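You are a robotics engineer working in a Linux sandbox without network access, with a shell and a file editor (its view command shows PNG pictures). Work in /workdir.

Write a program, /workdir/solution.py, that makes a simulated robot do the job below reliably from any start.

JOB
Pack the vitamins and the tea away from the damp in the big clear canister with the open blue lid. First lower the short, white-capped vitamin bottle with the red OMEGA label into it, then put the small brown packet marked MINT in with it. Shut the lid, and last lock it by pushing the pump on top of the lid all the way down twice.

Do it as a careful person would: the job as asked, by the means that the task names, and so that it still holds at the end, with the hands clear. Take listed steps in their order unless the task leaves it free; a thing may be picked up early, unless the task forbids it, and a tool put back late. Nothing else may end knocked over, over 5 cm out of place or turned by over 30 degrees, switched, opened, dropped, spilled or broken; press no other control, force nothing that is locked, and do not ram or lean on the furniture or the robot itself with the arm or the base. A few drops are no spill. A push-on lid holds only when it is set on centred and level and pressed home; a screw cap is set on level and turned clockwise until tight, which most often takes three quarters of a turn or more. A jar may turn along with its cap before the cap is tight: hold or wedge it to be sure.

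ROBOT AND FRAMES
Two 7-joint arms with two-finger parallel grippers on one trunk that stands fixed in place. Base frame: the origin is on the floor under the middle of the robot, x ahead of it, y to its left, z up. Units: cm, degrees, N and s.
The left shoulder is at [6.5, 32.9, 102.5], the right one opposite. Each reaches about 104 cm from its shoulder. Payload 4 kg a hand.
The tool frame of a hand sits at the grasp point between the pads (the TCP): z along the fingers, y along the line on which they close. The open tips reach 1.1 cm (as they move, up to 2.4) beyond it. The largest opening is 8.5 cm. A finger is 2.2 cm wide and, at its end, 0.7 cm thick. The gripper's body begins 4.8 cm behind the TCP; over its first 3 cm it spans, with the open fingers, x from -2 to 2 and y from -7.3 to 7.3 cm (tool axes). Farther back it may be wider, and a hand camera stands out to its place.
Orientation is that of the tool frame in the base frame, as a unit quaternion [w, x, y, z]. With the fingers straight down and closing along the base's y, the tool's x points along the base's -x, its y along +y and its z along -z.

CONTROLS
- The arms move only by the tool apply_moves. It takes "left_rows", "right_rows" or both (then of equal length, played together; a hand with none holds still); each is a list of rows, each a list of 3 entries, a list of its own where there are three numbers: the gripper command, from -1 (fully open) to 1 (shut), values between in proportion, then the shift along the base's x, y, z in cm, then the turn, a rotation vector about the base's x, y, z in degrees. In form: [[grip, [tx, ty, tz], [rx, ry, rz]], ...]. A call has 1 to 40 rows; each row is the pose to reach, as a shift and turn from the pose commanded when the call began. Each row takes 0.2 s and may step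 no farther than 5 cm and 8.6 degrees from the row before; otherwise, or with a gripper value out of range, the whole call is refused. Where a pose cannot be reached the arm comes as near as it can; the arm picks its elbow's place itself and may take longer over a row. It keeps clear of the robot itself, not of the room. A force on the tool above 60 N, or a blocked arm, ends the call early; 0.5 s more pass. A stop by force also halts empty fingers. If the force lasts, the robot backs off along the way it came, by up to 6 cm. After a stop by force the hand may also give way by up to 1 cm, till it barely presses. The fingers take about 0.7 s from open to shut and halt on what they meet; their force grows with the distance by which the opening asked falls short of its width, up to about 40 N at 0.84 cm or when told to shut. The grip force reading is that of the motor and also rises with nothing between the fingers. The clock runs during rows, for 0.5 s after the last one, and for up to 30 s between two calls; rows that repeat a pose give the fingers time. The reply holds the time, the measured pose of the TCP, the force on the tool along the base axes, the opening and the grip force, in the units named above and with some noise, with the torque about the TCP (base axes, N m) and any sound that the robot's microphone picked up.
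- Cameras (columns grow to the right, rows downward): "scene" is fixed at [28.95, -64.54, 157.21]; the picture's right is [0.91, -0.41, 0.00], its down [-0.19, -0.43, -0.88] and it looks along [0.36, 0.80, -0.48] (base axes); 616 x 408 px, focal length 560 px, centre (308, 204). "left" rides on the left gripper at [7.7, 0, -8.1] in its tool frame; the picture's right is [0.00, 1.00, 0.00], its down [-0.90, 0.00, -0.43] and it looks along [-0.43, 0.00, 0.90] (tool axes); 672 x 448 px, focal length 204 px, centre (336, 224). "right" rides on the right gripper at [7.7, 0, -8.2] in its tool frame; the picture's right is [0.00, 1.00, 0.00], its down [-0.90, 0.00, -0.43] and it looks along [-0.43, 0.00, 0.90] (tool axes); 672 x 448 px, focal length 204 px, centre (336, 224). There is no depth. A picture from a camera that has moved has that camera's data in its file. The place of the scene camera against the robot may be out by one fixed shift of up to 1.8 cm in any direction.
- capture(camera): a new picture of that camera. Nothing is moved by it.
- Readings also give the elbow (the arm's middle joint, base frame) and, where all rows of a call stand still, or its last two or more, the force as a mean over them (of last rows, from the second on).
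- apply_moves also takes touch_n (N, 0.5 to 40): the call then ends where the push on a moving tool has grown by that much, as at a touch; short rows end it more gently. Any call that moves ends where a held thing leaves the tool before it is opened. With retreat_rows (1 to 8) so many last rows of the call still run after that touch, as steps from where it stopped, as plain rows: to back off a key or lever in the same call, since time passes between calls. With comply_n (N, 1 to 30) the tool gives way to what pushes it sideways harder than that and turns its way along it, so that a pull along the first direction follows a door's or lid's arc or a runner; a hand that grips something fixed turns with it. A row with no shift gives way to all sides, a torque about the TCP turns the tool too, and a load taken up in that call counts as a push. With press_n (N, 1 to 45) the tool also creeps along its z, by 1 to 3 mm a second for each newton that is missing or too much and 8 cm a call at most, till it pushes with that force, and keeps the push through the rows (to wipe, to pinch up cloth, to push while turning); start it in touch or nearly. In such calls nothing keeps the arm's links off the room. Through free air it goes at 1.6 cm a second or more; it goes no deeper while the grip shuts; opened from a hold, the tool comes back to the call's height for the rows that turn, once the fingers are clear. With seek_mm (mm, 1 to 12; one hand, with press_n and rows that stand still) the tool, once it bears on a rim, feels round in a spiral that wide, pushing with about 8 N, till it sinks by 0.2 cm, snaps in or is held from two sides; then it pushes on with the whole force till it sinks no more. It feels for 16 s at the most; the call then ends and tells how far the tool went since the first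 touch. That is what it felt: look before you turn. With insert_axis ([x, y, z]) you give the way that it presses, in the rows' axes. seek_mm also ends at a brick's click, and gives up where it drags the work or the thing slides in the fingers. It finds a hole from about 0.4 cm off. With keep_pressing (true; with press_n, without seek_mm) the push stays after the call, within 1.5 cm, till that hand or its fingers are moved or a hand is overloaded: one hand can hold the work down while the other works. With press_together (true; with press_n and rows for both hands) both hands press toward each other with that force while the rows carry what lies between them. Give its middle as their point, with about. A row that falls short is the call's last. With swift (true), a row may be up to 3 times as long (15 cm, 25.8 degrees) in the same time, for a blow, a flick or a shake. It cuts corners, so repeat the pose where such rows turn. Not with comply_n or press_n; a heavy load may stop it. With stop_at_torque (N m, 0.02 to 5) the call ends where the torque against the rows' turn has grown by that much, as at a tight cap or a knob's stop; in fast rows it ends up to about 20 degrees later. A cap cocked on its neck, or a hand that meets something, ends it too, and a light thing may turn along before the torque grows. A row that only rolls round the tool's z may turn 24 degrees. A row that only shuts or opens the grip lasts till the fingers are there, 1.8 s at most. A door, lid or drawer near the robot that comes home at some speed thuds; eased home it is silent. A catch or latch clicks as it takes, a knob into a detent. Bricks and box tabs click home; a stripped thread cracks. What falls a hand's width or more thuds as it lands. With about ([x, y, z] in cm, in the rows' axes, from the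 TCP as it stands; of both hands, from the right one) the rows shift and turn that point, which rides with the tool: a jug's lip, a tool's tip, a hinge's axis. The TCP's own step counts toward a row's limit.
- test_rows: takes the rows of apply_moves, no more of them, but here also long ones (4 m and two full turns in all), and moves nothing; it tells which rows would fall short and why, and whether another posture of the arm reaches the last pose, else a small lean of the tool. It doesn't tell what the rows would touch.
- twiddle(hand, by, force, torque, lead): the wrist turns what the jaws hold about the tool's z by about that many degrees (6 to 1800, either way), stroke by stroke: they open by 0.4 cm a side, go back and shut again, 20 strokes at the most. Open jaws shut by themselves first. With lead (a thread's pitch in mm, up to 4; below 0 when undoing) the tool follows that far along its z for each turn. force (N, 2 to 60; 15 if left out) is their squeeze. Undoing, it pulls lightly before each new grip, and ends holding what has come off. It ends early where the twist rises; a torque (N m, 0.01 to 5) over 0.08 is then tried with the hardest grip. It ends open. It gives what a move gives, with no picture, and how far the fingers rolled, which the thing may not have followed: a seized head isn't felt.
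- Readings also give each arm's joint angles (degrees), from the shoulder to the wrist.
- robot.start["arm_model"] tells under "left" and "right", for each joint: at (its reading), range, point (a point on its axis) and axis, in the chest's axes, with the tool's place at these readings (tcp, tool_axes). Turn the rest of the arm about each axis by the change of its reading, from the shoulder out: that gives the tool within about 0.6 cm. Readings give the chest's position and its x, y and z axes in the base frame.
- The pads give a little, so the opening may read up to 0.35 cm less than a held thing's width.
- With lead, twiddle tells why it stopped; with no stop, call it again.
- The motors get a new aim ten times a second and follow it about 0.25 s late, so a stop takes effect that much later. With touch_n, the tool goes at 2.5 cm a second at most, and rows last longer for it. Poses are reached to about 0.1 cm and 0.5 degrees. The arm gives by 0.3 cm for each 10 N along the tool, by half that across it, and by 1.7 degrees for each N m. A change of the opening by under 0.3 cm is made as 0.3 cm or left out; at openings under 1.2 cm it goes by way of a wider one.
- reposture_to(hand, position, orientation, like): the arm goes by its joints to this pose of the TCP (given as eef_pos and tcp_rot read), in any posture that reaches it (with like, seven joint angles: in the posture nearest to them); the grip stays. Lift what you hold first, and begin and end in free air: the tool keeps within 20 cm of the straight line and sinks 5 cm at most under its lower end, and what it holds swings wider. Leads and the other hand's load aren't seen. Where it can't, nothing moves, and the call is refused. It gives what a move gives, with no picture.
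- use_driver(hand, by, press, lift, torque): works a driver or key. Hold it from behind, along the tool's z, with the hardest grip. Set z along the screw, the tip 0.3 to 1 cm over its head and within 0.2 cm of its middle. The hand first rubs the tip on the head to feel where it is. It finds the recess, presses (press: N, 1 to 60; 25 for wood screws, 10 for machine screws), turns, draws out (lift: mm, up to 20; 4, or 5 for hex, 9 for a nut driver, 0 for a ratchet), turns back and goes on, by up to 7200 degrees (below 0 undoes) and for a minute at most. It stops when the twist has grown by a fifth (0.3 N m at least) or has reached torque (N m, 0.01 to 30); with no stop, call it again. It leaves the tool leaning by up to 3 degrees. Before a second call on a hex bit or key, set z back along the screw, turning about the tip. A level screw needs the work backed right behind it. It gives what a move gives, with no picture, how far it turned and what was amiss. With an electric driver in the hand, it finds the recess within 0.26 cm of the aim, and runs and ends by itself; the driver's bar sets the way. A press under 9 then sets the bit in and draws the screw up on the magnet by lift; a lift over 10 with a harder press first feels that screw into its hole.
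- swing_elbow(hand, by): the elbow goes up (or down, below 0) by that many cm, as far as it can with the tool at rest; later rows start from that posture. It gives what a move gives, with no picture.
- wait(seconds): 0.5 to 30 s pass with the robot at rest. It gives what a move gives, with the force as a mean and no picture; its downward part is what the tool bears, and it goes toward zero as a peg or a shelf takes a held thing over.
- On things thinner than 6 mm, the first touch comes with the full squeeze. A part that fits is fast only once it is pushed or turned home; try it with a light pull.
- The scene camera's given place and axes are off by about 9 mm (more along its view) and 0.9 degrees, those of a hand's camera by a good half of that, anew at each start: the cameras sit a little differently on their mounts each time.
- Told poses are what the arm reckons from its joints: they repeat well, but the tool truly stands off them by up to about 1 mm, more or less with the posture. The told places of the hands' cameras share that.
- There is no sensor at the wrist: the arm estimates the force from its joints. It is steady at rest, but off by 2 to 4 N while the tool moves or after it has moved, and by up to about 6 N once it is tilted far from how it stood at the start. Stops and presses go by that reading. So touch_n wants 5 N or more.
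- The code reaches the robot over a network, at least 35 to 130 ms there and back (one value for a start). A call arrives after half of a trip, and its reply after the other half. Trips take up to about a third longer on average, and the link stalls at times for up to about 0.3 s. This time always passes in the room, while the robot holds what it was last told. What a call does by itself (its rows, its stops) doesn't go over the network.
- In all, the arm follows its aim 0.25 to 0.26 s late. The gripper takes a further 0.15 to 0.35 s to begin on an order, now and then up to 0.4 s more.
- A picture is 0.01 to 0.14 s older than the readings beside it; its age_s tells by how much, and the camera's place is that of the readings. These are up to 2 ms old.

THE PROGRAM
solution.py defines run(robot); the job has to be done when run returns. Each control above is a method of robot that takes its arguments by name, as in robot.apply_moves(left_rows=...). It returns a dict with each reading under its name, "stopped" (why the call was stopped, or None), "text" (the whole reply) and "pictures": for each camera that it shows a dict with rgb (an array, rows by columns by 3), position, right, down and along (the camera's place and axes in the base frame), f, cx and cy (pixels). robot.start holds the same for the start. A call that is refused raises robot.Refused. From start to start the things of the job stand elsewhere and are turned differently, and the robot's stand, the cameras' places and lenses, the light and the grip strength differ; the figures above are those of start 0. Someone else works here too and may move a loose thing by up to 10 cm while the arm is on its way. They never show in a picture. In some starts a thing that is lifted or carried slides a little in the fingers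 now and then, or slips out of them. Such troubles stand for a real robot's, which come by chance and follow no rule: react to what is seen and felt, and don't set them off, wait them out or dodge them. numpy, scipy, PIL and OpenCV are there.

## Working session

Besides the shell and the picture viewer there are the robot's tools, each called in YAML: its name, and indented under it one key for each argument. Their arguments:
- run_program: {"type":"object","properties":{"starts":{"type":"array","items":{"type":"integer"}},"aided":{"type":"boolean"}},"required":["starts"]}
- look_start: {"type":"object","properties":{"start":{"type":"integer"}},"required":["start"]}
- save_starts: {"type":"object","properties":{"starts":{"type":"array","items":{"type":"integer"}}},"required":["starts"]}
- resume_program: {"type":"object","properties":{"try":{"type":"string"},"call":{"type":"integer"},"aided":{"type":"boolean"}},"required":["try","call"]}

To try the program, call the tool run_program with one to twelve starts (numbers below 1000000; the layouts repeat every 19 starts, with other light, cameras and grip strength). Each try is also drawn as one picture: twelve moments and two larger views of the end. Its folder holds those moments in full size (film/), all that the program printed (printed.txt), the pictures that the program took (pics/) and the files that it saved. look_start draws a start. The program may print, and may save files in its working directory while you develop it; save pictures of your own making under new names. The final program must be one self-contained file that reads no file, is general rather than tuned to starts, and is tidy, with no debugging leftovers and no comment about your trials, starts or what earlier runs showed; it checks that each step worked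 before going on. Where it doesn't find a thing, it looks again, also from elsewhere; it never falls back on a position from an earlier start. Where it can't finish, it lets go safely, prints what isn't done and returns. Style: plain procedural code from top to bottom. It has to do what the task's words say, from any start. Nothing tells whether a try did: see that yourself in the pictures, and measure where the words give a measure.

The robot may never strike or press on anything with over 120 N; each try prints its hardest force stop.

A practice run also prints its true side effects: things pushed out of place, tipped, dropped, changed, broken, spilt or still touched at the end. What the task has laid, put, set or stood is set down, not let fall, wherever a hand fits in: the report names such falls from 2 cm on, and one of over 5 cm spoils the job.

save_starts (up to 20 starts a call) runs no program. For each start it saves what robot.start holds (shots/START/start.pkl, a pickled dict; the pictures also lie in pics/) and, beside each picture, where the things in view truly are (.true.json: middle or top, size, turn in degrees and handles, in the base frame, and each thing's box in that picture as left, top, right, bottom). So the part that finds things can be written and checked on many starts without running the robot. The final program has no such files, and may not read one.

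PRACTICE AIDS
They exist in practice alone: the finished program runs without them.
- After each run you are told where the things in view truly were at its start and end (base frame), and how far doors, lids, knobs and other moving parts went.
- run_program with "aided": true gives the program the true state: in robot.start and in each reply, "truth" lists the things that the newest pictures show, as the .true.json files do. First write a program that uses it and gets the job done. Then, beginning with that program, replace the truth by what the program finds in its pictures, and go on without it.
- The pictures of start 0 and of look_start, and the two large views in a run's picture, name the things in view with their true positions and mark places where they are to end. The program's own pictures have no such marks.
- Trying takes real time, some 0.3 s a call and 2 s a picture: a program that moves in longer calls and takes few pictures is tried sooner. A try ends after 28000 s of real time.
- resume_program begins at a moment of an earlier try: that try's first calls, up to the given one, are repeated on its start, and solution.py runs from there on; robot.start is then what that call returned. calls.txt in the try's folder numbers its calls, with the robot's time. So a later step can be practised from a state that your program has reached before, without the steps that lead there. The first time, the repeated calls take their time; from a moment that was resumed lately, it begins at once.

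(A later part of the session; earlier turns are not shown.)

run_program:
  starts: [123,124,125,126,127,128,129,130,131,133]

```text
start 123: the program ran to its end; ended at 172 s after 74 calls; force stops 0; side effects: none; picture: runs/030_start123/film.png
truly, at the start (base frame, cm): vitamin bottle middle [73.8, 17.2, 96.2], turned -40.0 degrees; vacuum canister top [59.5, -3.0, 91.5], turned -90.0 degrees; mint packet middle [52.9, 12.3, 92.2], turned 89.0 degrees; vacuum canister lid middle [69.5, -3.0, 111.5], turned to 100.0 degrees (shut 0.0, open 100.0); vacuum canister pump middle [76.6, -3.0, 110.0], slid to -0.0 (shut 0.0, open 2.5); vitamin bottle middle [55.2, 35.5, 97.5], turned -40.0 degrees; throat spray bottle middle [56.5, 30.0, 98.2], turned -40.0 degrees; fridge magnet middle [49.1, 55.5, 105.0], turned -90.0 degrees; fridge magnet middle [49.1, 58.0, 120.6], turned -90.0 degrees; vitamin bottle middle [59.0, 23.5, 97.7], turned -40.0 degrees; fridge magnet middle [49.1, 61.1, 115.4], turned -90.0 degrees; hob power key middle [60.1, -34.8, 91.6], slid to -0.0 (shut 0.0, open 0.2); hob minus key middle [60.1, -38.8, 91.6], slid to -0.0 (shut 0.0, open 0.2); hob plus key middle [60.1, -42.8, 91.6], slid to -0.0 (shut 0.0, open 0.2); fridge magnet middle [49.1, 63.6, 105.0], turned -90.0 degrees; fridge magnet middle [49.1, 53.8, 89.0], turned -90.0 degrees
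truly, at the end (base frame, cm): vitamin bottle middle [59.5, 1.1, 96.6], turned 45.0 degrees; vacuum canister top [59.5, -3.0, 91.5], turned -90.0 degrees; mint packet middle [59.6, -5.3, 92.6], turned -90.0 degrees; vacuum canister lid middle [59.2, -3.0, 103.1], turned to -0.0 degrees (shut 0.0, open 100.0); vacuum canister pump middle [59.5, -3.0, 110.3], slid to -0.0 (shut 0.0, open 2.5); vacuum canister air release key middle [59.5, -7.5, 103.6], slid to -0.0 (shut 0.0, open 0.2); fridge magnet middle [49.1, 58.0, 120.6], turned -90.0 degrees; fridge magnet middle [49.1, 61.1, 115.4], turned -90.0 degrees; fridge magnet middle [49.1, 55.5, 105.0], turned -90.0 degrees; fridge magnet middle [49.1, 63.6, 105.0], turned -90.0 degrees; fridge magnet middle [49.1, 68.3, 113.8], turned -90.0 degrees; vacuum canister middle [60.3, -3.0, 96.9], turned -90.0 degrees; fridge magnet middle [49.1, 70.4, 105.0], turned -90.0 degrees; fridge magnet middle [49.1, 65.4, 97.0], turned -90.0 degrees; fridge magnet middle [49.1, 74.9, 113.1], turned -90.0 degrees; fridge door middle [52.6, 71.6, 125.2], turned to 0.0 degrees (shut 0.0, open 112.0)
truly, parts that move: vacuum canister lid turns from 0 (shut) to 100 (open) degrees: 100 at the start, -0 to 100 on the way, -0 at the end; vacuum canister pump slides from 0 (shut) to 25 (open) mm: -0 at the start, -0 to 25 on the way, -0 at the end; hob power key slides from 0 (shut) to 2 (open) mm: -0 at the start, -0 to -0 on the way, -0 at the end; hob minus key slides from 0 (shut) to 2 (open) mm: -0 at the start, -0 to -0 on the way, -0 at the end; hob plus key slides from 0 (shut) to 2 (open) mm: -0 at the start, -0 to -0 on the way, -0 at the end; hob one zone key slides from 0 (shut) to 2 (open) mm: -0 at the start, -0 to -0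 on the way, -0 at the end; fridge door turns from 0 (shut) to 112 (open) degrees: 0 at the start, 0 to 0 on the way, 0 at the end; soda maker seal slides from 0 (shut) to 12 (open) mm: 0 at the start, 0 to 0 on the way, 0 at the end
Done: both things are packed, the lid is shut and the pump went down twice.

start 124: the program ran to its end; ended at 182 s after 79 calls; force stops 0; side effects: none; picture: runs/030_start124/film.png
truly, at the start (base frame, cm): vitamin bottle middle [71.6, 9.9, 96.2], turned 91.0 degrees; vacuum canister top [59.5, -13.0, 91.5], turned -90.0 degrees; mint packet middle [55.0, 2.4, 92.2], turned 95.0 degrees; vacuum canister lid middle [69.5, -13.0, 111.5], turned to 100.0 degrees (shut 0.0, open 100.0); vacuum canister pump middle [76.6, -13.0, 110.0], slid to -0.0 (shut 0.0, open 2.5); fridge magnet middle [49.1, 45.5, 105.0], turned -90.0 degrees; fridge magnet middle [49.1, 51.1, 115.4], turned -90.0 degrees; fridge magnet middle [49.1, 53.6, 105.0], turned -90.0 degrees; vitamin bottle middle [55.2, 25.5, 97.5], turned -40.0 degrees; fridge magnet middle [49.1, 58.3, 113.8], turned -90.0 degrees; throat spray bottle middle [56.5, 20.0, 98.2], turned -40.0 degrees; fridge magnet middle [49.1, 43.8, 89.0], turned -90.0 degrees; fridge magnet middle [49.1, 55.4, 97.0], turned -90.0 degrees; fridge magnet middle [49.1, 60.4, 105.0], turned -90.0 degrees; fridge magnet middle [49.1, 50.8, 89.9], turned -90.0 degrees; vitamin bottle middle [59.0, 13.5, 97.7], turned -40.0 degrees
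truly, at the end (base frame, cm): vitamin bottle middle [59.5, -8.8, 96.6], turned 151.0 degrees; vacuum canister top [59.5, -13.0, 91.5], turned -90.0 degrees; mint packet middle [59.4, -14.9, 92.6], turned 1.0 degrees; vacuum canister lid middle [59.2, -13.0, 103.1], turned to -0.0 degrees (shut 0.0, open 100.0); vacuum canister pump middle [59.5, -13.0, 110.3], slid to -0.0 (shut 0.0, open 2.5); fridge magnet middle [49.1, 51.1, 115.4], turned -90.0 degrees; fridge magnet middle [49.1, 58.3, 113.8], turned -90.0 degrees; vacuum canister air release key middle [59.5, -17.5, 103.6], slid to -0.0 (shut 0.0, open 0.2); fridge magnet middle [49.1, 53.6, 105.0], turned -90.0 degrees; fridge magnet middle [49.1, 45.5, 105.0], turned -90.0 degrees; fridge magnet middle [49.1, 64.9, 113.1], turned -90.0 degrees; fridge magnet middle [49.1, 60.4, 105.0], turned -90.0 degrees; fridge magnet middle [49.1, 55.4, 97.0], turned -90.0 degrees; fridge door middle [52.6, 61.6, 125.2], turned to 0.0 degrees (shut 0.0, open 112.0); vacuum canister middle [60.3, -13.0, 96.9], turned -90.0 degrees; fridge magnet middle [49.1, 64.2, 97.1], turned -90.0 degrees
truly, parts that move: vacuum canister lid turns from 0 (shut) to 100 (open) degrees: 100 at the start, -0 to 100 on the way, -0 at the end; vacuum canister pump slides from 0 (shut) to 25 (open) mm: -0 at the start, -0 to 25 on the way, -0 at the end; hob power key slides from 0 (shut) to 2 (open) mm: -0 at the start, -0 to -0 on the way, -0 at the end; fridge door turns from 0 (shut) to 112 (open) degrees: 0 at the start, 0 to 0 on the way, 0 at the end; hob minus key slides from 0 (shut) to 2 (open) mm: -0 at the start, -0 to -0 on the way, -0 at the end; soda maker seal slides from 0 (shut) to 12 (open) mm: 0 at the start, 0 to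 0 on the way, 0 at the end; corner unit drawer slides from 0 (shut) to 450 (open) mm: 0 at the start, 0 to 0 on the way, 0 at the end; vacuum canister air release key slides from 0 (shut) to 2 (open) mm: -0 at the start, -0 to -0 on the way, -0 at the end
Done: both things are packed, the lid is shut and the pump went down twice.

start 125: the program ran to its end; ended at 175 s after 79 calls; force stops 0; side effects: none; picture: runs/030_start125/film.png
truly, at the start (base frame, cm): vitamin bottle middle [71.1, 16.2, 96.2], turned 179.0 degrees; vacuum canister top [59.5, -8.0, 91.5], turned -90.0 degrees; mint packet middle [53.4, 11.3, 92.2], turned -165.0 degrees; vacuum canister lid middle [69.5, -8.0, 111.5], turned to 100.0 degrees (shut 0.0, open 100.0); vacuum canister pump middle [76.6, -8.0, 110.0], slid to -0.0 (shut 0.0, open 2.5); fridge magnet middle [49.1, 50.5, 105.0], turned -90.0 degrees; vitamin bottle middle [55.2, 30.5, 97.5], turned -40.0 degrees; fridge magnet middle [49.1, 53.0, 120.6], turned -90.0 degrees; fridge magnet middle [49.1, 56.1, 115.4], turned -90.0 degrees; throat spray bottle middle [56.5, 25.0, 98.2], turned -40.0 degrees; fridge magnet middle [49.1, 58.6, 105.0], turned -90.0 degrees; vitamin bottle middle [59.0, 18.5, 97.7], turned -40.0 degrees; fridge magnet middle [49.1, 48.8, 89.0], turned -90.0 degrees; hob power key middle [60.1, -39.8, 91.6], slid to -0.0 (shut 0.0, open 0.2); hob minus key middle [60.1, -43.8, 91.6], slid to -0.0 (shut 0.0, open 0.2); fridge magnet middle [49.1, 60.4, 97.0], turned -90.0 degrees
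truly, at the end (base frame, cm): vitamin bottle middle [59.5, -3.7, 96.6], turned -136.0 degrees; vacuum canister top [59.5, -8.0, 91.5], turned -90.0 degrees; mint packet middle [59.5, -10.0, 92.6], turned 91.0 degrees; vacuum canister lid middle [59.2, -8.0, 103.1], turned to -0.0 degrees (shut 0.0, open 100.0); vacuum canister pump middle [59.5, -8.0, 110.3], slid to -0.0 (shut 0.0, open 2.5); fridge magnet middle [49.1, 56.1, 115.4], turned -90.0 degrees; fridge magnet middle [49.1, 53.0, 120.6], turned -90.0 degrees; vacuum canister air release key middle [59.5, -12.5, 103.6], slid to -0.0 (shut 0.0, open 0.2); fridge magnet middle [49.1, 50.5, 105.0], turned -90.0 degrees; fridge magnet middle [49.1, 58.6, 105.0], turned -90.0 degrees; fridge magnet middle [49.1, 65.4, 105.0], turned -90.0 degrees; vacuum canister middle [60.2, -8.0, 96.9], turned -90.0 degrees; fridge magnet middle [49.1, 60.4, 97.0], turned -90.0 degrees; fridge door middle [52.6, 66.6, 125.2], turned to 0.0 degrees (shut 0.0, open 112.0); fridge magnet middle [49.1, 69.2, 97.1], turned -90.0 degrees; fridge magnet middle [49.1, 55.8, 89.9], turned -90.0 degrees
truly, parts that move: vacuum canister lid turns from 0 (shut) to 100 (open) degrees: 100 at the start, -0 to 100 on the way, -0 at the end; vacuum canister pump slides from 0 (shut) to 25 (open) mm: -0 at the start, -0 to 25 on the way, -0 at the end; hob power key slides from 0 (shut) to 2 (open) mm: -0 at the start, -0 to -0 on the way, -0 at the end; hob minus key slides from 0 (shut) to 2 (open) mm: -0 at the start, -0 to -0 on the way, -0 at the end; hob plus key slides from 0 (shut) to 2 (open) mm: -0 at the start, -0 to -0 on the way, -0 at the end; fridge door turns from 0 (shut) to 112 (open) degrees: 0 at the start, 0 to 0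 on the way, 0 at the end; soda maker seal slides from 0 (shut) to 12 (open) mm: 0 at the start, 0 to 0 on the way, 0 at the end; corner unit drawer slides from 0 (shut) to 450 (open) mm: 0 at the start, 0 to 0 on the way, 0 at the end
Done: both things are packed, the lid is shut and the pump went down twice.

start 126: the program ran to its end; ended at 186 s after 81 calls; force stops 0; side effects: none; picture: runs/030_start126/film.png
truly, at the start (base frame, cm): vitamin bottle middle [58.8, 3.6, 96.2], turned 4.0 degrees; vacuum canister top [54.5, -8.0, 91.5], turned -90.0 degrees; mint packet middle [51.0, 6.0, 92.2], turned -90.0 degrees; vacuum canister lid middle [64.5, -8.0, 111.5], turned to 100.0 degrees (shut 0.0, open 100.0); vacuum canister pump middle [71.6, -8.0, 110.0], slid to -0.0 (shut 0.0, open 2.5); fridge magnet middle [44.1, 50.5, 105.0], turned -90.0 degrees; vitamin bottle middle [50.2, 30.5, 97.5], turned -40.0 degrees; throat spray bottle middle [51.5, 25.0, 98.2], turned -40.0 degrees; fridge magnet middle [44.1, 56.1, 115.4], turned -90.0 degrees; vitamin bottle middle [54.0, 18.5, 97.7], turned -40.0 degrees; fridge magnet middle [44.1, 58.6, 105.0], turned -90.0 degrees; hob power key middle [55.1, -39.8, 91.6], slid to -0.0 (shut 0.0, open 0.2); fridge magnet middle [44.1, 48.8, 89.0], turned -90.0 degrees; hob minus key middle [55.1, -43.8, 91.6], slid to -0.0 (shut 0.0, open 0.2); fridge magnet middle [44.1, 60.4, 97.0], turned -90.0 degrees; fridge magnet middle [44.1, 55.8, 89.9], turned -90.0 degrees
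truly, at the end (base frame, cm): vitamin bottle middle [54.4, -4.1, 96.6], turned 49.0 degrees; vacuum canister top [54.5, -8.0, 91.5], turned -90.0 degrees; mint packet middle [54.5, -11.2, 92.6], turned 91.0 degrees; vacuum canister lid middle [54.2, -8.0, 103.1], turned to -0.0 degrees (shut 0.0, open 100.0); vacuum canister pump middle [54.5, -8.0, 110.3], slid to -0.0 (shut 0.0, open 2.5); fridge magnet middle [44.1, 56.1, 115.4], turned -90.0 degrees; vacuum canister air release key middle [54.5, -12.5, 103.6], slid to -0.0 (shut 0.0, open 0.2); fridge magnet middle [44.1, 50.5, 105.0], turned -90.0 degrees; fridge magnet middle [44.1, 58.6, 105.0], turned -90.0 degrees; fridge magnet middle [44.1, 65.4, 105.0], turned -90.0 degrees; fridge magnet middle [44.1, 60.4, 97.0], turned -90.0 degrees; vacuum canister middle [55.3, -8.0, 96.9], turned -90.0 degrees; fridge door middle [47.6, 66.6, 125.2], turned to 0.0 degrees (shut 0.0, open 112.0); fridge magnet middle [44.1, 69.2, 97.1], turned -90.0 degrees; fridge magnet middle [44.1, 55.8, 89.9], turned -90.0 degrees; fridge magnet middle [44.1, 48.8, 89.0], turned -90.0 degrees
truly, parts that move: vacuum canister lid turns from 0 (shut) to 100 (open) degrees: 100 at the start, -0 to 100 on the way, -0 at the end; vacuum canister pump slides from 0 (shut) to 25 (open) mm: -0 at the start, -0 to 25 on the way, -0 at the end; hob power key slides from 0 (shut) to 2 (open) mm: -0 at the start, -0 to -0 on the way, -0 at the end; hob minus key slides from 0 (shut) to 2 (open) mm: -0 at the start, -0 to -0 on the way, -0 at the end; fridge door turns from 0 (shut) to 112 (open) degrees: 0 at the start, 0 to 0 on the way, 0 at the end; corner unit drawer slides from 0 (shut) to 450 (open) mm: 0 at the start, 0 to 0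 on the way, 0 at the end; vacuum canister air release key slides from 0 (shut) to 2 (open) mm: -0 at the start, -0 to -0 on the way, -0 at the end
Done: both things are packed, the lid is shut and the pump went down twice.

start 127: the program ran to its end; ended at 168 s after 77 calls; force stops 0; side effects: none; picture: runs/030_start127/film.png
truly, at the start (base frame, cm): vitamin bottle middle [70.5, 10.6, 96.2], turned -94.0 degrees; vacuum canister top [64.5, -3.0, 91.5], turned -90.0 degrees; mint packet middle [57.7, 10.7, 92.2], turned -104.0 degrees; vacuum canister lid middle [74.5, -3.0, 111.5], turned to 100.0 degrees (shut 0.0, open 100.0); vacuum canister pump middle [81.6, -3.0, 110.0], slid to -0.0 (shut 0.0, open 2.5); vitamin bottle middle [60.2, 35.5, 97.5], turned -40.0 degrees; throat spray bottle middle [61.5, 30.0, 98.2], turned -40.0 degrees; fridge magnet middle [54.1, 55.5, 105.0], turned -90.0 degrees; fridge magnet middle [54.1, 58.0, 120.6], turned -90.0 degrees; vitamin bottle middle [64.0, 23.5, 97.7], turned -40.0 degrees; fridge magnet middle [54.1, 61.1, 115.4], turned -90.0 degrees; hob power key middle [65.1, -34.8, 91.6], slid to -0.0 (shut 0.0, open 0.2); fridge magnet middle [54.1, 63.6, 105.0], turned -90.0 degrees; hob minus key middle [65.1, -38.8, 91.6], slid to -0.0 (shut 0.0, open 0.2); fridge magnet middle [54.1, 53.8, 89.0], turned -90.0 degrees; hob plus key middle [65.1, -42.8, 91.6], slid to -0.0 (shut 0.0, open 0.2)
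truly, at the end (base frame, cm): vitamin bottle middle [64.5, 1.0, 96.6], turned -44.0 degrees; vacuum canister top [64.5, -3.0, 91.5], turned -90.0 degrees; mint packet middle [64.6, -6.0, 92.6], turned -89.0 degrees; vacuum canister lid middle [64.2, -3.0, 103.1], turned to -0.0 degrees (shut 0.0, open 100.0); vacuum canister pump middle [64.5, -3.0, 110.3], slid to -0.0 (shut 0.0, open 2.5); vacuum canister air release key middle [64.5, -7.5, 103.6], slid to -0.0 (shut 0.0, open 0.2); fridge magnet middle [54.1, 58.0, 120.6], turned -90.0 degrees; fridge magnet middle [54.1, 61.1, 115.4], turned -90.0 degrees; fridge magnet middle [54.1, 55.5, 105.0], turned -90.0 degrees; fridge magnet middle [54.1, 64.9, 121.2], turned -90.0 degrees; fridge magnet middle [54.1, 63.6, 105.0], turned -90.0 degrees; fridge magnet middle [54.1, 68.3, 113.8], turned -90.0 degrees; fridge magnet middle [54.1, 70.1, 121.1], turned -90.0 degrees; vacuum canister middle [65.3, -3.0, 96.9], turned -90.0 degrees; fridge magnet middle [54.1, 70.4, 105.0], turned -90.0 degrees; fridge magnet middle [54.1, 65.4, 97.0], turned -90.0 degrees
truly, parts that move: vacuum canister lid turns from 0 (shut) to 100 (open) degrees: 100 at the start, -0 to 100 on the way, -0 at the end; vacuum canister pump slides from 0 (shut) to 25 (open) mm: -0 at the start, -0 to 25 on the way, -0 at the end; hob power key slides from 0 (shut) to 2 (open) mm: -0 at the start, -0 to -0 on the way, -0 at the end; hob minus key slides from 0 (shut) to 2 (open) mm: -0 at the start, -0 to -0 on the way, -0 at the end; hob plus key slides from 0 (shut) to 2 (open) mm: -0 at the start, -0 to -0 on the way, -0 at the end; hob one zone key slides from 0 (shut) to 2 (open) mm: -0 at the start, -0 to -0 on the way, -0 at the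 end; soda maker seal slides from 0 (shut) to 12 (open) mm: 0 at the start, 0 to 0 on the way, 0 at the end; corner unit drawer slides from 0 (shut) to 450 (open) mm: 0 at the start, 0 to 0 on the way, 0 at the end
Done: both things are packed, the lid is shut and the pump went down twice.

start 128: the program ran to its end; ended at 182 s after 79 calls; force stops 0; side effects: none; picture: runs/030_start128/film.png
truly, at the start (base frame, cm): vitamin bottle middle [71.8, 15.6, 96.2], turned 123.0 degrees; vacuum canister top [59.5, -8.0, 91.5], turned -90.0 degrees; mint packet middle [58.7, 4.5, 92.2], turned -74.0 degrees; vacuum canister lid middle [69.5, -8.0, 111.5], turned to 100.0 degrees (shut 0.0, open 100.0); vacuum canister pump middle [76.6, -8.0, 110.0], slid to -0.0 (shut 0.0, open 2.5); fridge magnet middle [49.1, 50.5, 105.0], turned -90.0 degrees; vitamin bottle middle [55.2, 30.5, 97.5], turned -40.0 degrees; fridge magnet middle [49.1, 56.1, 115.4], turned -90.0 degrees; throat spray bottle middle [56.5, 25.0, 98.2], turned -40.0 degrees; fridge magnet middle [49.1, 58.6, 105.0], turned -90.0 degrees; vitamin bottle middle [59.0, 18.5, 97.7], turned -40.0 degrees; fridge magnet middle [49.1, 48.8, 89.0], turned -90.0 degrees; hob power key middle [60.1, -39.8, 91.6], slid to -0.0 (shut 0.0, open 0.2); hob minus key middle [60.1, -43.8, 91.6], slid to -0.0 (shut 0.0, open 0.2); fridge magnet middle [49.1, 60.4, 97.0], turned -90.0 degrees; fridge magnet middle [49.1, 55.8, 89.9], turned -90.0 degrees
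truly, at the end (base frame, cm): vitamin bottle middle [59.4, -3.6, 96.6], turned 175.0 degrees; vacuum canister top [59.5, -8.0, 91.5], turned -90.0 degrees; mint packet middle [59.4, -9.9, 92.6], turned 91.0 degrees; vacuum canister lid middle [59.2, -8.0, 103.1], turned to -0.0 degrees (shut 0.0, open 100.0); vacuum canister pump middle [59.5, -8.0, 110.3], slid to -0.0 (shut 0.0, open 2.5); fridge magnet middle [49.1, 56.1, 115.4], turned -90.0 degrees; vacuum canister air release key middle [59.5, -12.5, 103.6], slid to -0.0 (shut 0.0, open 0.2); fridge magnet middle [49.1, 50.5, 105.0], turned -90.0 degrees; fridge magnet middle [49.1, 58.6, 105.0], turned -90.0 degrees; fridge magnet middle [49.1, 65.4, 105.0], turned -90.0 degrees; vacuum canister middle [60.3, -8.0, 96.9], turned -90.0 degrees; fridge magnet middle [49.1, 60.4, 97.0], turned -90.0 degrees; fridge door middle [52.6, 66.6, 125.2], turned to 0.0 degrees (shut 0.0, open 112.0); fridge magnet middle [49.1, 69.2, 97.1], turned -90.0 degrees; fridge magnet middle [49.1, 55.8, 89.9], turned -90.0 degrees; fridge magnet middle [49.1, 48.8, 89.0], turned -90.0 degrees
truly, parts that move: vacuum canister lid turns from 0 (shut) to 100 (open) degrees: 100 at the start, -0 to 100 on the way, -0 at the end; vacuum canister pump slides from 0 (shut) to 25 (open) mm: -0 at the start, -0 to 25 on the way, -0 at the end; hob power key slides from 0 (shut) to 2 (open) mm: -0 at the start, -0 to -0 on the way, -0 at the end; hob minus key slides from 0 (shut) to 2 (open) mm: -0 at the start, -0 to -0 on the way, -0 at the end; hob plus key slides from 0 (shut) to 2 (open) mm: -0 at the start, -0 to -0 on the way, -0 at the end; fridge door turns from 0 (shut) to 112 (open) degrees: 0 at the start, 0 to 0 on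 the way, 0 at the end; soda maker seal slides from 0 (shut) to 12 (open) mm: 0 at the start, 0 to 0 on the way, 0 at the end; corner unit drawer slides from 0 (shut) to 450 (open) mm: 0 at the start, 0 to 0 on the way, 0 at the end
Done: both things are packed, the lid is shut and the pump went down twice.

start 129: the program ran to its end; ended at 216 s after 101 calls; force stops 0; side effects: none; picture: runs/030_start129/film.png
truly, at the start (base frame, cm): vitamin bottle middle [68.8, 12.2, 96.2], turned -40.0 degrees; vacuum canister top [54.5, -8.0, 91.5], turned -90.0 degrees; mint packet middle [48.5, 6.4, 92.2], turned 117.0 degrees; vacuum canister lid middle [64.5, -8.0, 111.5], turned to 100.0 degrees (shut 0.0, open 100.0); vacuum canister pump middle [71.6, -8.0, 110.0], slid to -0.0 (shut 0.0, open 2.5); fridge magnet middle [44.1, 50.5, 105.0], turned -90.0 degrees; vitamin bottle middle [50.2, 30.5, 97.5], turned -40.0 degrees; throat spray bottle middle [51.5, 25.0, 98.2], turned -40.0 degrees; fridge magnet middle [44.1, 56.1, 115.4], turned -90.0 degrees; vitamin bottle middle [54.0, 18.5, 97.7], turned -40.0 degrees; fridge magnet middle [44.1, 58.6, 105.0], turned -90.0 degrees; hob power key middle [55.1, -39.8, 91.6], slid to -0.0 (shut 0.0, open 0.2); fridge magnet middle [44.1, 48.8, 89.0], turned -90.0 degrees; hob minus key middle [55.1, -43.8, 91.6], slid to -0.0 (shut 0.0, open 0.2); hob plus key middle [55.1, -47.8, 91.6], slid to -0.0 (shut 0.0, open 0.2); fridge magnet middle [44.1, 60.4, 97.0], turned -90.0 degrees
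truly, at the end (base frame, cm): vitamin bottle middle [54.5, -4.8, 96.6], turned 63.0 degrees; vacuum canister top [54.5, -8.0, 91.5], turned -90.0 degrees; mint packet middle [54.5, -10.7, 92.6], turned 90.0 degrees; vacuum canister lid middle [54.2, -8.0, 103.1], turned to -0.0 degrees (shut 0.0, open 100.0); vacuum canister pump middle [54.5, -8.0, 110.3], slid to -0.0 (shut 0.0, open 2.5); fridge magnet middle [44.1, 56.1, 115.4], turned -90.0 degrees; vacuum canister air release key middle [54.5, -12.5, 103.6], slid to -0.0 (shut 0.0, open 0.2); fridge magnet middle [44.1, 50.5, 105.0], turned -90.0 degrees; fridge magnet middle [44.1, 58.6, 105.0], turned -90.0 degrees; fridge magnet middle [44.1, 65.4, 105.0], turned -90.0 degrees; fridge magnet middle [44.1, 60.4, 97.0], turned -90.0 degrees; vacuum canister middle [55.3, -8.0, 96.9], turned -90.0 degrees; fridge door middle [47.6, 66.6, 125.2], turned to 0.0 degrees (shut 0.0, open 112.0); fridge magnet middle [44.1, 69.2, 97.1], turned -90.0 degrees; fridge magnet middle [44.1, 55.8, 89.9], turned -90.0 degrees; fridge magnet middle [44.1, 48.8, 89.0], turned -90.0 degrees
truly, parts that move: vacuum canister lid turns from 0 (shut) to 100 (open) degrees: 100 at the start, -0 to 100 on the way, -0 at the end; vacuum canister pump slides from 0 (shut) to 25 (open) mm: -0 at the start, -0 to 25 on the way, -0 at the end; hob power key slides from 0 (shut) to 2 (open) mm: -0 at the start, -0 to -0 on the way, -0 at the end; hob minus key slides from 0 (shut) to 2 (open) mm: -0 at the start, -0 to -0 on the way, -0 at the end; hob plus key slides from 0 (shut) to 2 (open) mm: -0 at the start, -0 to -0 on the way, -0 at the end; fridge door turns from 0 (shut) to 112 (open) degrees: 0 at the start, 0 to 0 on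 the way, 0 at the end; hob one zone key slides from 0 (shut) to 2 (open) mm: -0 at the start, -0 to -0 on the way, -0 at the end; soda maker seal slides from 0 (shut) to 12 (open) mm: 0 at the start, 0 to 0 on the way, 0 at the end
Done: both things are packed, the lid is shut and the pump went down twice.

start 130: the program ran to its end; ended at 184 s after 79 calls; force stops 0; side effects: none; picture: runs/030_start130/film.png
truly, at the start (base frame, cm): vitamin bottle middle [68.8, 12.2, 96.2], turned -40.0 degrees; vacuum canister top [54.5, -8.0, 91.5], turned -90.0 degrees; mint packet middle [60.0, 4.7, 92.2], turned -50.0 degrees; vacuum canister lid middle [64.5, -8.0, 111.5], turned to 100.0 degrees (shut 0.0, open 100.0); vacuum canister pump middle [71.6, -8.0, 110.0], slid to -0.0 (shut 0.0, open 2.5); fridge magnet middle [44.1, 50.5, 105.0], turned -90.0 degrees; vitamin bottle middle [50.2, 30.5, 97.5], turned -40.0 degrees; throat spray bottle middle [51.5, 25.0, 98.2], turned -40.0 degrees; fridge magnet middle [44.1, 56.1, 115.4], turned -90.0 degrees; vitamin bottle middle [54.0, 18.5, 97.7], turned -40.0 degrees; fridge magnet middle [44.1, 58.6, 105.0], turned -90.0 degrees; hob power key middle [55.1, -39.8, 91.6], slid to -0.0 (shut 0.0, open 0.2); fridge magnet middle [44.1, 48.8, 89.0], turned -90.0 degrees; hob minus key middle [55.1, -43.8, 91.6], slid to -0.0 (shut 0.0, open 0.2); fridge magnet middle [44.1, 60.4, 97.0], turned -90.0 degrees; fridge magnet middle [44.1, 55.8, 89.9], turned -90.0 degrees
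truly, at the end (base frame, cm): vitamin bottle middle [54.4, -4.2, 96.6], turned 65.0 degrees; vacuum canister top [54.5, -8.0, 91.5], turned -90.0 degrees; mint packet middle [54.6, -10.8, 92.6], turned -89.0 degrees; vacuum canister lid middle [54.2, -8.0, 103.1], turned to -0.0 degrees (shut 0.0, open 100.0); vacuum canister pump middle [54.5, -8.0, 110.3], slid to -0.0 (shut 0.0, open 2.5); fridge magnet middle [44.1, 56.1, 115.4], turned -90.0 degrees; vacuum canister air release key middle [54.5, -12.5, 103.6], slid to -0.0 (shut 0.0, open 0.2); fridge magnet middle [44.1, 50.5, 105.0], turned -90.0 degrees; fridge magnet middle [44.1, 58.6, 105.0], turned -90.0 degrees; fridge magnet middle [44.1, 65.4, 105.0], turned -90.0 degrees; fridge magnet middle [44.1, 60.4, 97.0], turned -90.0 degrees; vacuum canister middle [55.3, -8.0, 96.9], turned -90.0 degrees; fridge door middle [47.6, 66.6, 125.2], turned to 0.0 degrees (shut 0.0, open 112.0); fridge magnet middle [44.1, 69.2, 97.1], turned -90.0 degrees; fridge magnet middle [44.1, 55.8, 89.9], turned -90.0 degrees; fridge magnet middle [44.1, 48.8, 89.0], turned -90.0 degrees
truly, parts that move: vacuum canister lid turns from 0 (shut) to 100 (open) degrees: 100 at the start, -0 to 100 on the way, -0 at the end; vacuum canister pump slides from 0 (shut) to 25 (open) mm: -0 at the start, -0 to 25 on the way, -0 at the end; hob power key slides from 0 (shut) to 2 (open) mm: -0 at the start, -0 to -0 on the way, -0 at the end; hob minus key slides from 0 (shut) to 2 (open) mm: -0 at the start, -0 to -0 on the way, -0 at the end; fridge door turns from 0 (shut) to 112 (open) degrees: 0 at the start, 0 to 0 on the way, 0 at the end; hob one zone key slides from 0 (shut) to 2 (open) mm: -0 at the start, -0 to -0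 on the way, -0 at the end; soda maker seal slides from 0 (shut) to 12 (open) mm: 0 at the start, 0 to 0 on the way, 0 at the end; corner unit drawer slides from 0 (shut) to 450 (open) mm: 0 at the start, 0 to 0 on the way, 0 at the end
Done: both things are packed, the lid is shut and the pump went down twice.

start 131: the program ran to its end; ended at 186 s after 79 calls; force stops 0; side effects: none; picture: runs/030_start131/film.png
truly, at the start (base frame, cm): vitamin bottle middle [78.8, 7.2, 96.2], turned -40.0 degrees; vacuum canister top [64.5, -13.0, 91.5], turned -90.0 degrees; mint packet middle [62.8, 0.0, 92.2], turned 173.0 degrees; vacuum canister lid middle [74.5, -13.0, 111.5], turned to 100.0 degrees (shut 0.0, open 100.0); vacuum canister pump middle [81.6, -13.0, 110.0], slid to -0.0 (shut 0.0, open 2.5); fridge magnet middle [54.1, 45.5, 105.0], turned -90.0 degrees; fridge magnet middle [54.1, 51.1, 115.4], turned -90.0 degrees; fridge magnet middle [54.1, 53.6, 105.0], turned -90.0 degrees; vitamin bottle middle [60.2, 25.5, 97.5], turned -40.0 degrees; fridge magnet middle [54.1, 58.3, 113.8], turned -90.0 degrees; fridge magnet middle [54.1, 43.8, 89.0], turned -90.0 degrees; throat spray bottle middle [61.5, 20.0, 98.2], turned -40.0 degrees; fridge magnet middle [54.1, 55.4, 97.0], turned -90.0 degrees; fridge magnet middle [54.1, 60.4, 105.0], turned -90.0 degrees; fridge magnet middle [54.1, 50.8, 89.9], turned -90.0 degrees; fridge magnet middle [54.1, 64.9, 113.1], turned -90.0 degrees
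truly, at the end (base frame, cm): vitamin bottle middle [64.5, -9.2, 96.6], turned 50.0 degrees; vacuum canister top [64.5, -13.0, 91.5], turned -90.0 degrees; mint packet middle [64.4, -15.0, 92.6], turned 90.0 degrees; vacuum canister lid middle [64.2, -13.0, 103.1], turned to -0.0 degrees (shut 0.0, open 100.0); vacuum canister pump middle [64.5, -13.0, 110.3], slid to -0.0 (shut 0.0, open 2.5); fridge magnet middle [54.1, 51.1, 115.4], turned -90.0 degrees; fridge magnet middle [54.1, 48.0, 120.6], turned -90.0 degrees; fridge magnet middle [54.1, 58.3, 113.8], turned -90.0 degrees; vacuum canister air release key middle [64.5, -17.5, 103.6], slid to -0.0 (shut 0.0, open 0.2); fridge magnet middle [54.1, 53.6, 105.0], turned -90.0 degrees; fridge magnet middle [54.1, 45.5, 105.0], turned -90.0 degrees; fridge magnet middle [54.1, 64.9, 113.1], turned -90.0 degrees; fridge magnet middle [54.1, 60.4, 105.0], turned -90.0 degrees; fridge magnet middle [54.1, 55.4, 97.0], turned -90.0 degrees; vacuum canister middle [65.3, -13.0, 96.9], turned -90.0 degrees; fridge door middle [57.6, 61.6, 125.2], turned to 0.0 degrees (shut 0.0, open 112.0)
truly, parts that move: vacuum canister lid turns from 0 (shut) to 100 (open) degrees: 100 at the start, -0 to 100 on the way, -0 at the end; vacuum canister pump slides from 0 (shut) to 25 (open) mm: -0 at the start, -0 to 25 on the way, -0 at the end; hob power key slides from 0 (shut) to 2 (open) mm: -0 at the start, -0 to -0 on the way, -0 at the end; hob minus key slides from 0 (shut) to 2 (open) mm: -0 at the start, -0 to -0 on the way, -0 at the end; fridge door turns from 0 (shut) to 112 (open) degrees: 0 at the start, 0 to 0 on the way, 0 at the end; soda maker seal slides from 0 (shut) to 12 (open) mm: 0 at the start, 0 to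 0 on the way, 0 at the end; corner unit drawer slides from 0 (shut) to 450 (open) mm: 0 at the start, 0 to 0 on the way, 0 at the end; soda maker button slides from 0 (shut) to 8 (open) mm: -0 at the start, -0 to -0 on the way, -0 at the end
Done: both things are packed, the lid is shut and the pump went down twice.

start 133: the program ran to its end; ended at 176 s after 79 calls; force stops 0; side effects: none; picture: runs/030_start133/film.png
truly, at the start (base frame, cm): vitamin bottle middle [76.8, 20.9, 96.2], turned 94.0 degrees; vacuum canister top [64.5, -3.0, 91.5], turned -90.0 degrees; mint packet middle [65.3, 10.1, 92.2], turned -19.0 degrees; vacuum canister lid middle [74.5, -3.0, 111.5], turned to 100.0 degrees (shut 0.0, open 100.0); vacuum canister pump middle [81.6, -3.0, 110.0], slid to -0.0 (shut 0.0, open 2.5); vitamin bottle middle [60.2, 35.5, 97.5], turned -40.0 degrees; throat spray bottle middle [61.5, 30.0, 98.2], turned -40.0 degrees; fridge magnet middle [54.1, 55.5, 105.0], turned -90.0 degrees; fridge magnet middle [54.1, 58.0, 120.6], turned -90.0 degrees; vitamin bottle middle [64.0, 23.5, 97.7], turned -40.0 degrees; fridge magnet middle [54.1, 61.1, 115.4], turned -90.0 degrees; hob power key middle [65.1, -34.8, 91.6], slid to -0.0 (shut 0.0, open 0.2); fridge magnet middle [54.1, 63.6, 105.0], turned -90.0 degrees; hob minus key middle [65.1, -38.8, 91.6], slid to -0.0 (shut 0.0, open 0.2); fridge magnet middle [54.1, 53.8, 89.0], turned -90.0 degrees; hob plus key middle [65.1, -42.8, 91.6], slid to -0.0 (shut 0.0, open 0.2)
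truly, at the end (base frame, cm): vitamin bottle middle [64.0, 0.8, 96.6], turned 154.0 degrees; vacuum canister top [64.5, -3.0, 91.5], turned -90.0 degrees; mint packet middle [64.9, -4.8, 92.6], turned -83.0 degrees; vacuum canister lid middle [64.2, -3.0, 103.1], turned to -0.0 degrees (shut 0.0, open 100.0); vacuum canister pump middle [64.5, -3.0, 110.3], slid to -0.0 (shut 0.0, open 2.5); vacuum canister air release key middle [64.5, -7.5, 103.6], slid to -0.0 (shut 0.0, open 0.2); fridge magnet middle [54.1, 58.0, 120.6], turned -90.0 degrees; fridge magnet middle [54.1, 61.1, 115.4], turned -90.0 degrees; fridge magnet middle [54.1, 55.5, 105.0], turned -90.0 degrees; fridge magnet middle [54.1, 64.9, 121.2], turned -90.0 degrees; fridge magnet middle [54.1, 63.6, 105.0], turned -90.0 degrees; fridge magnet middle [54.1, 68.3, 113.8], turned -90.0 degrees; fridge magnet middle [54.1, 70.1, 121.1], turned -90.0 degrees; vacuum canister middle [65.3, -3.0, 96.9], turned -90.0 degrees; fridge magnet middle [54.1, 70.4, 105.0], turned -90.0 degrees; fridge magnet middle [54.1, 65.4, 97.0], turned -90.0 degrees
truly, parts that move: vacuum canister lid turns from 0 (shut) to 100 (open) degrees: 100 at the start, -0 to 100 on the way, -0 at the end; vacuum canister pump slides from 0 (shut) to 25 (open) mm: -0 at the start, -0 to 25 on the way, -0 at the end; hob power key slides from 0 (shut) to 2 (open) mm: -0 at the start, -0 to -0 on the way, -0 at the end; hob minus key slides from 0 (shut) to 2 (open) mm: -0 at the start, -0 to -0 on the way, -0 at the end; hob plus key slides from 0 (shut) to 2 (open) mm: -0 at the start, -0 to -0 on the way, -0 at the end; hob one zone key slides from 0 (shut) to 2 (open) mm: -0 at the start, -0 to -0 on the way, -0 at the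 end; corner unit drawer slides from 0 (shut) to 450 (open) mm: 0 at the start, 0 to 0 on the way, 0 at the end; soda maker seal slides from 0 (shut) to 12 (open) mm: 0 at the start, 0 to 0 on the way, 0 at the end
Done: both things are packed, the lid is shut and the pump went down twice.
```

```bash
cd /workdir; cmp solution.py final_v2.py && echo same; wc -l solution.py; ls runs | tail -15; cat runs/030_start129/printed.txt | head -60
```

```text
same
1384 solution.py
028_start1
028_start114
029_start1
029_start3
029_start8
030_start123
030_start124
030_start125
030_start126
030_start127
030_start128
030_start129
030_start130
030_start131
030_start133
Done: both things are packed, the lid is shut and the pump went down twice.
```

```bash
cd /workdir; ls runs/030_start129 runs/030_start129/film | head -40; cut -c1-150 runs/030_start129/calls.txt
```

```text
runs/030_start129:
calls.txt
film
film.png
pics
printed.txt
solution.py

runs/030_start129/film:
00_0s.png
01_14s.png
02_35s.png
03_48s.png
04_58s.png
05_85s.png
06_100s.png
07_120s.png
08_140s.png
09_161s.png
10_197s.png
11_216s.png
1 3.8 s apply_moves
2 5.3 s apply_moves
3 14.0 s reposture_to
4 16.8 s apply_moves
5 16.9 s capture
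6 19.8 s reposture_to
7 20.7 s apply_moves
8 20.8 s capture
9 22.9 s reposture_to
10 23.9 s apply_moves
11 23.9 s capture
12 27.1 s apply_moves
13 27.1 s capture
14 30.8 s reposture_to
15 31.8 s apply_moves
16 31.9 s capture
17 34.9 s apply_moves
18 35.0 s capture
19 37.5 s reposture_to
20 38.4 s apply_moves
21 38.5 s capture
22 42.6 s apply_moves
23 42.6 s capture
24 44.5 s apply_moves
25 44.5 s capture
26 46.5 s apply_moves
27 46.6 s capture
28 48.0 s swing_elbow
29 51.2 s apply_moves
30 51.2 s capture
31 53.1 s apply_moves
32 53.1 s capture
33 57.1 s reposture_to
34 58.1 s apply_moves
35 58.2 s capture
36 69.9 s apply_moves
37 70.0 s capture
38 71.6 s apply_moves
39 75.0 s apply_moves
40 76.6 s apply_moves
41 78.0 s apply_moves
42 85.2 s apply_moves
43 85.3 s capture
44 86.4 s apply_moves
45 88.6 s apply_moves
46 90.0 s apply_moves
47 94.3 s apply_moves
48 94.4 s capture
49 97.4 s reposture_to
50 98.3 s apply_moves
51 98.4 s capture
52 100.4 s reposture_to
53 101.4 s apply_moves
54 101.4 s capture
55 104.9 s apply_moves
56 104.9 s capture
57 107.5 s apply_moves
58 107.6 s capture
59 110.9 s apply_moves
60 110.9 s capture
61 113.4 s reposture_to
62 114.4 s apply_moves
63 114.5 s capture
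64 119.9 s apply_moves
65 119.9 s capture
66 121.0 s apply_moves
67 126.8 s apply_moves
68 128.3 s apply_moves
69 131.9 s apply_moves
70 132.0 s capture
71 139.6 s apply_moves
72 139.6 s capture
73 141.3 s apply_moves
74 144.8 s apply_moves
75 146.6 s apply_moves
76 148.0 s apply_moves
77 153.8 s apply_moves
78 153.9 s capture
79 155.0 s apply_moves
80 160.6 s apply_moves
81 162.2 s apply_moves
82 165.8 s apply_moves
83 165.8 s capture
84 170.5 s apply_moves
85 170.6 s capture
86 174.6 s apply_moves
87 183.2 s apply_moves
88 189.6 s apply_moves
89 192.0 s apply_moves
90 192.0 s capture
91 197.1 s apply_moves
92 197.2 s capture
93 201.4 s apply_moves
94 202.4 s apply_moves
95 204.4 s apply_moves
96 205.8 s apply_moves
97 209.5 s apply_moves
98 210.5 s apply_moves
99 212.5 s apply_moves
100 213.8 s apply_moves
101 216.3 s apply_moves
```

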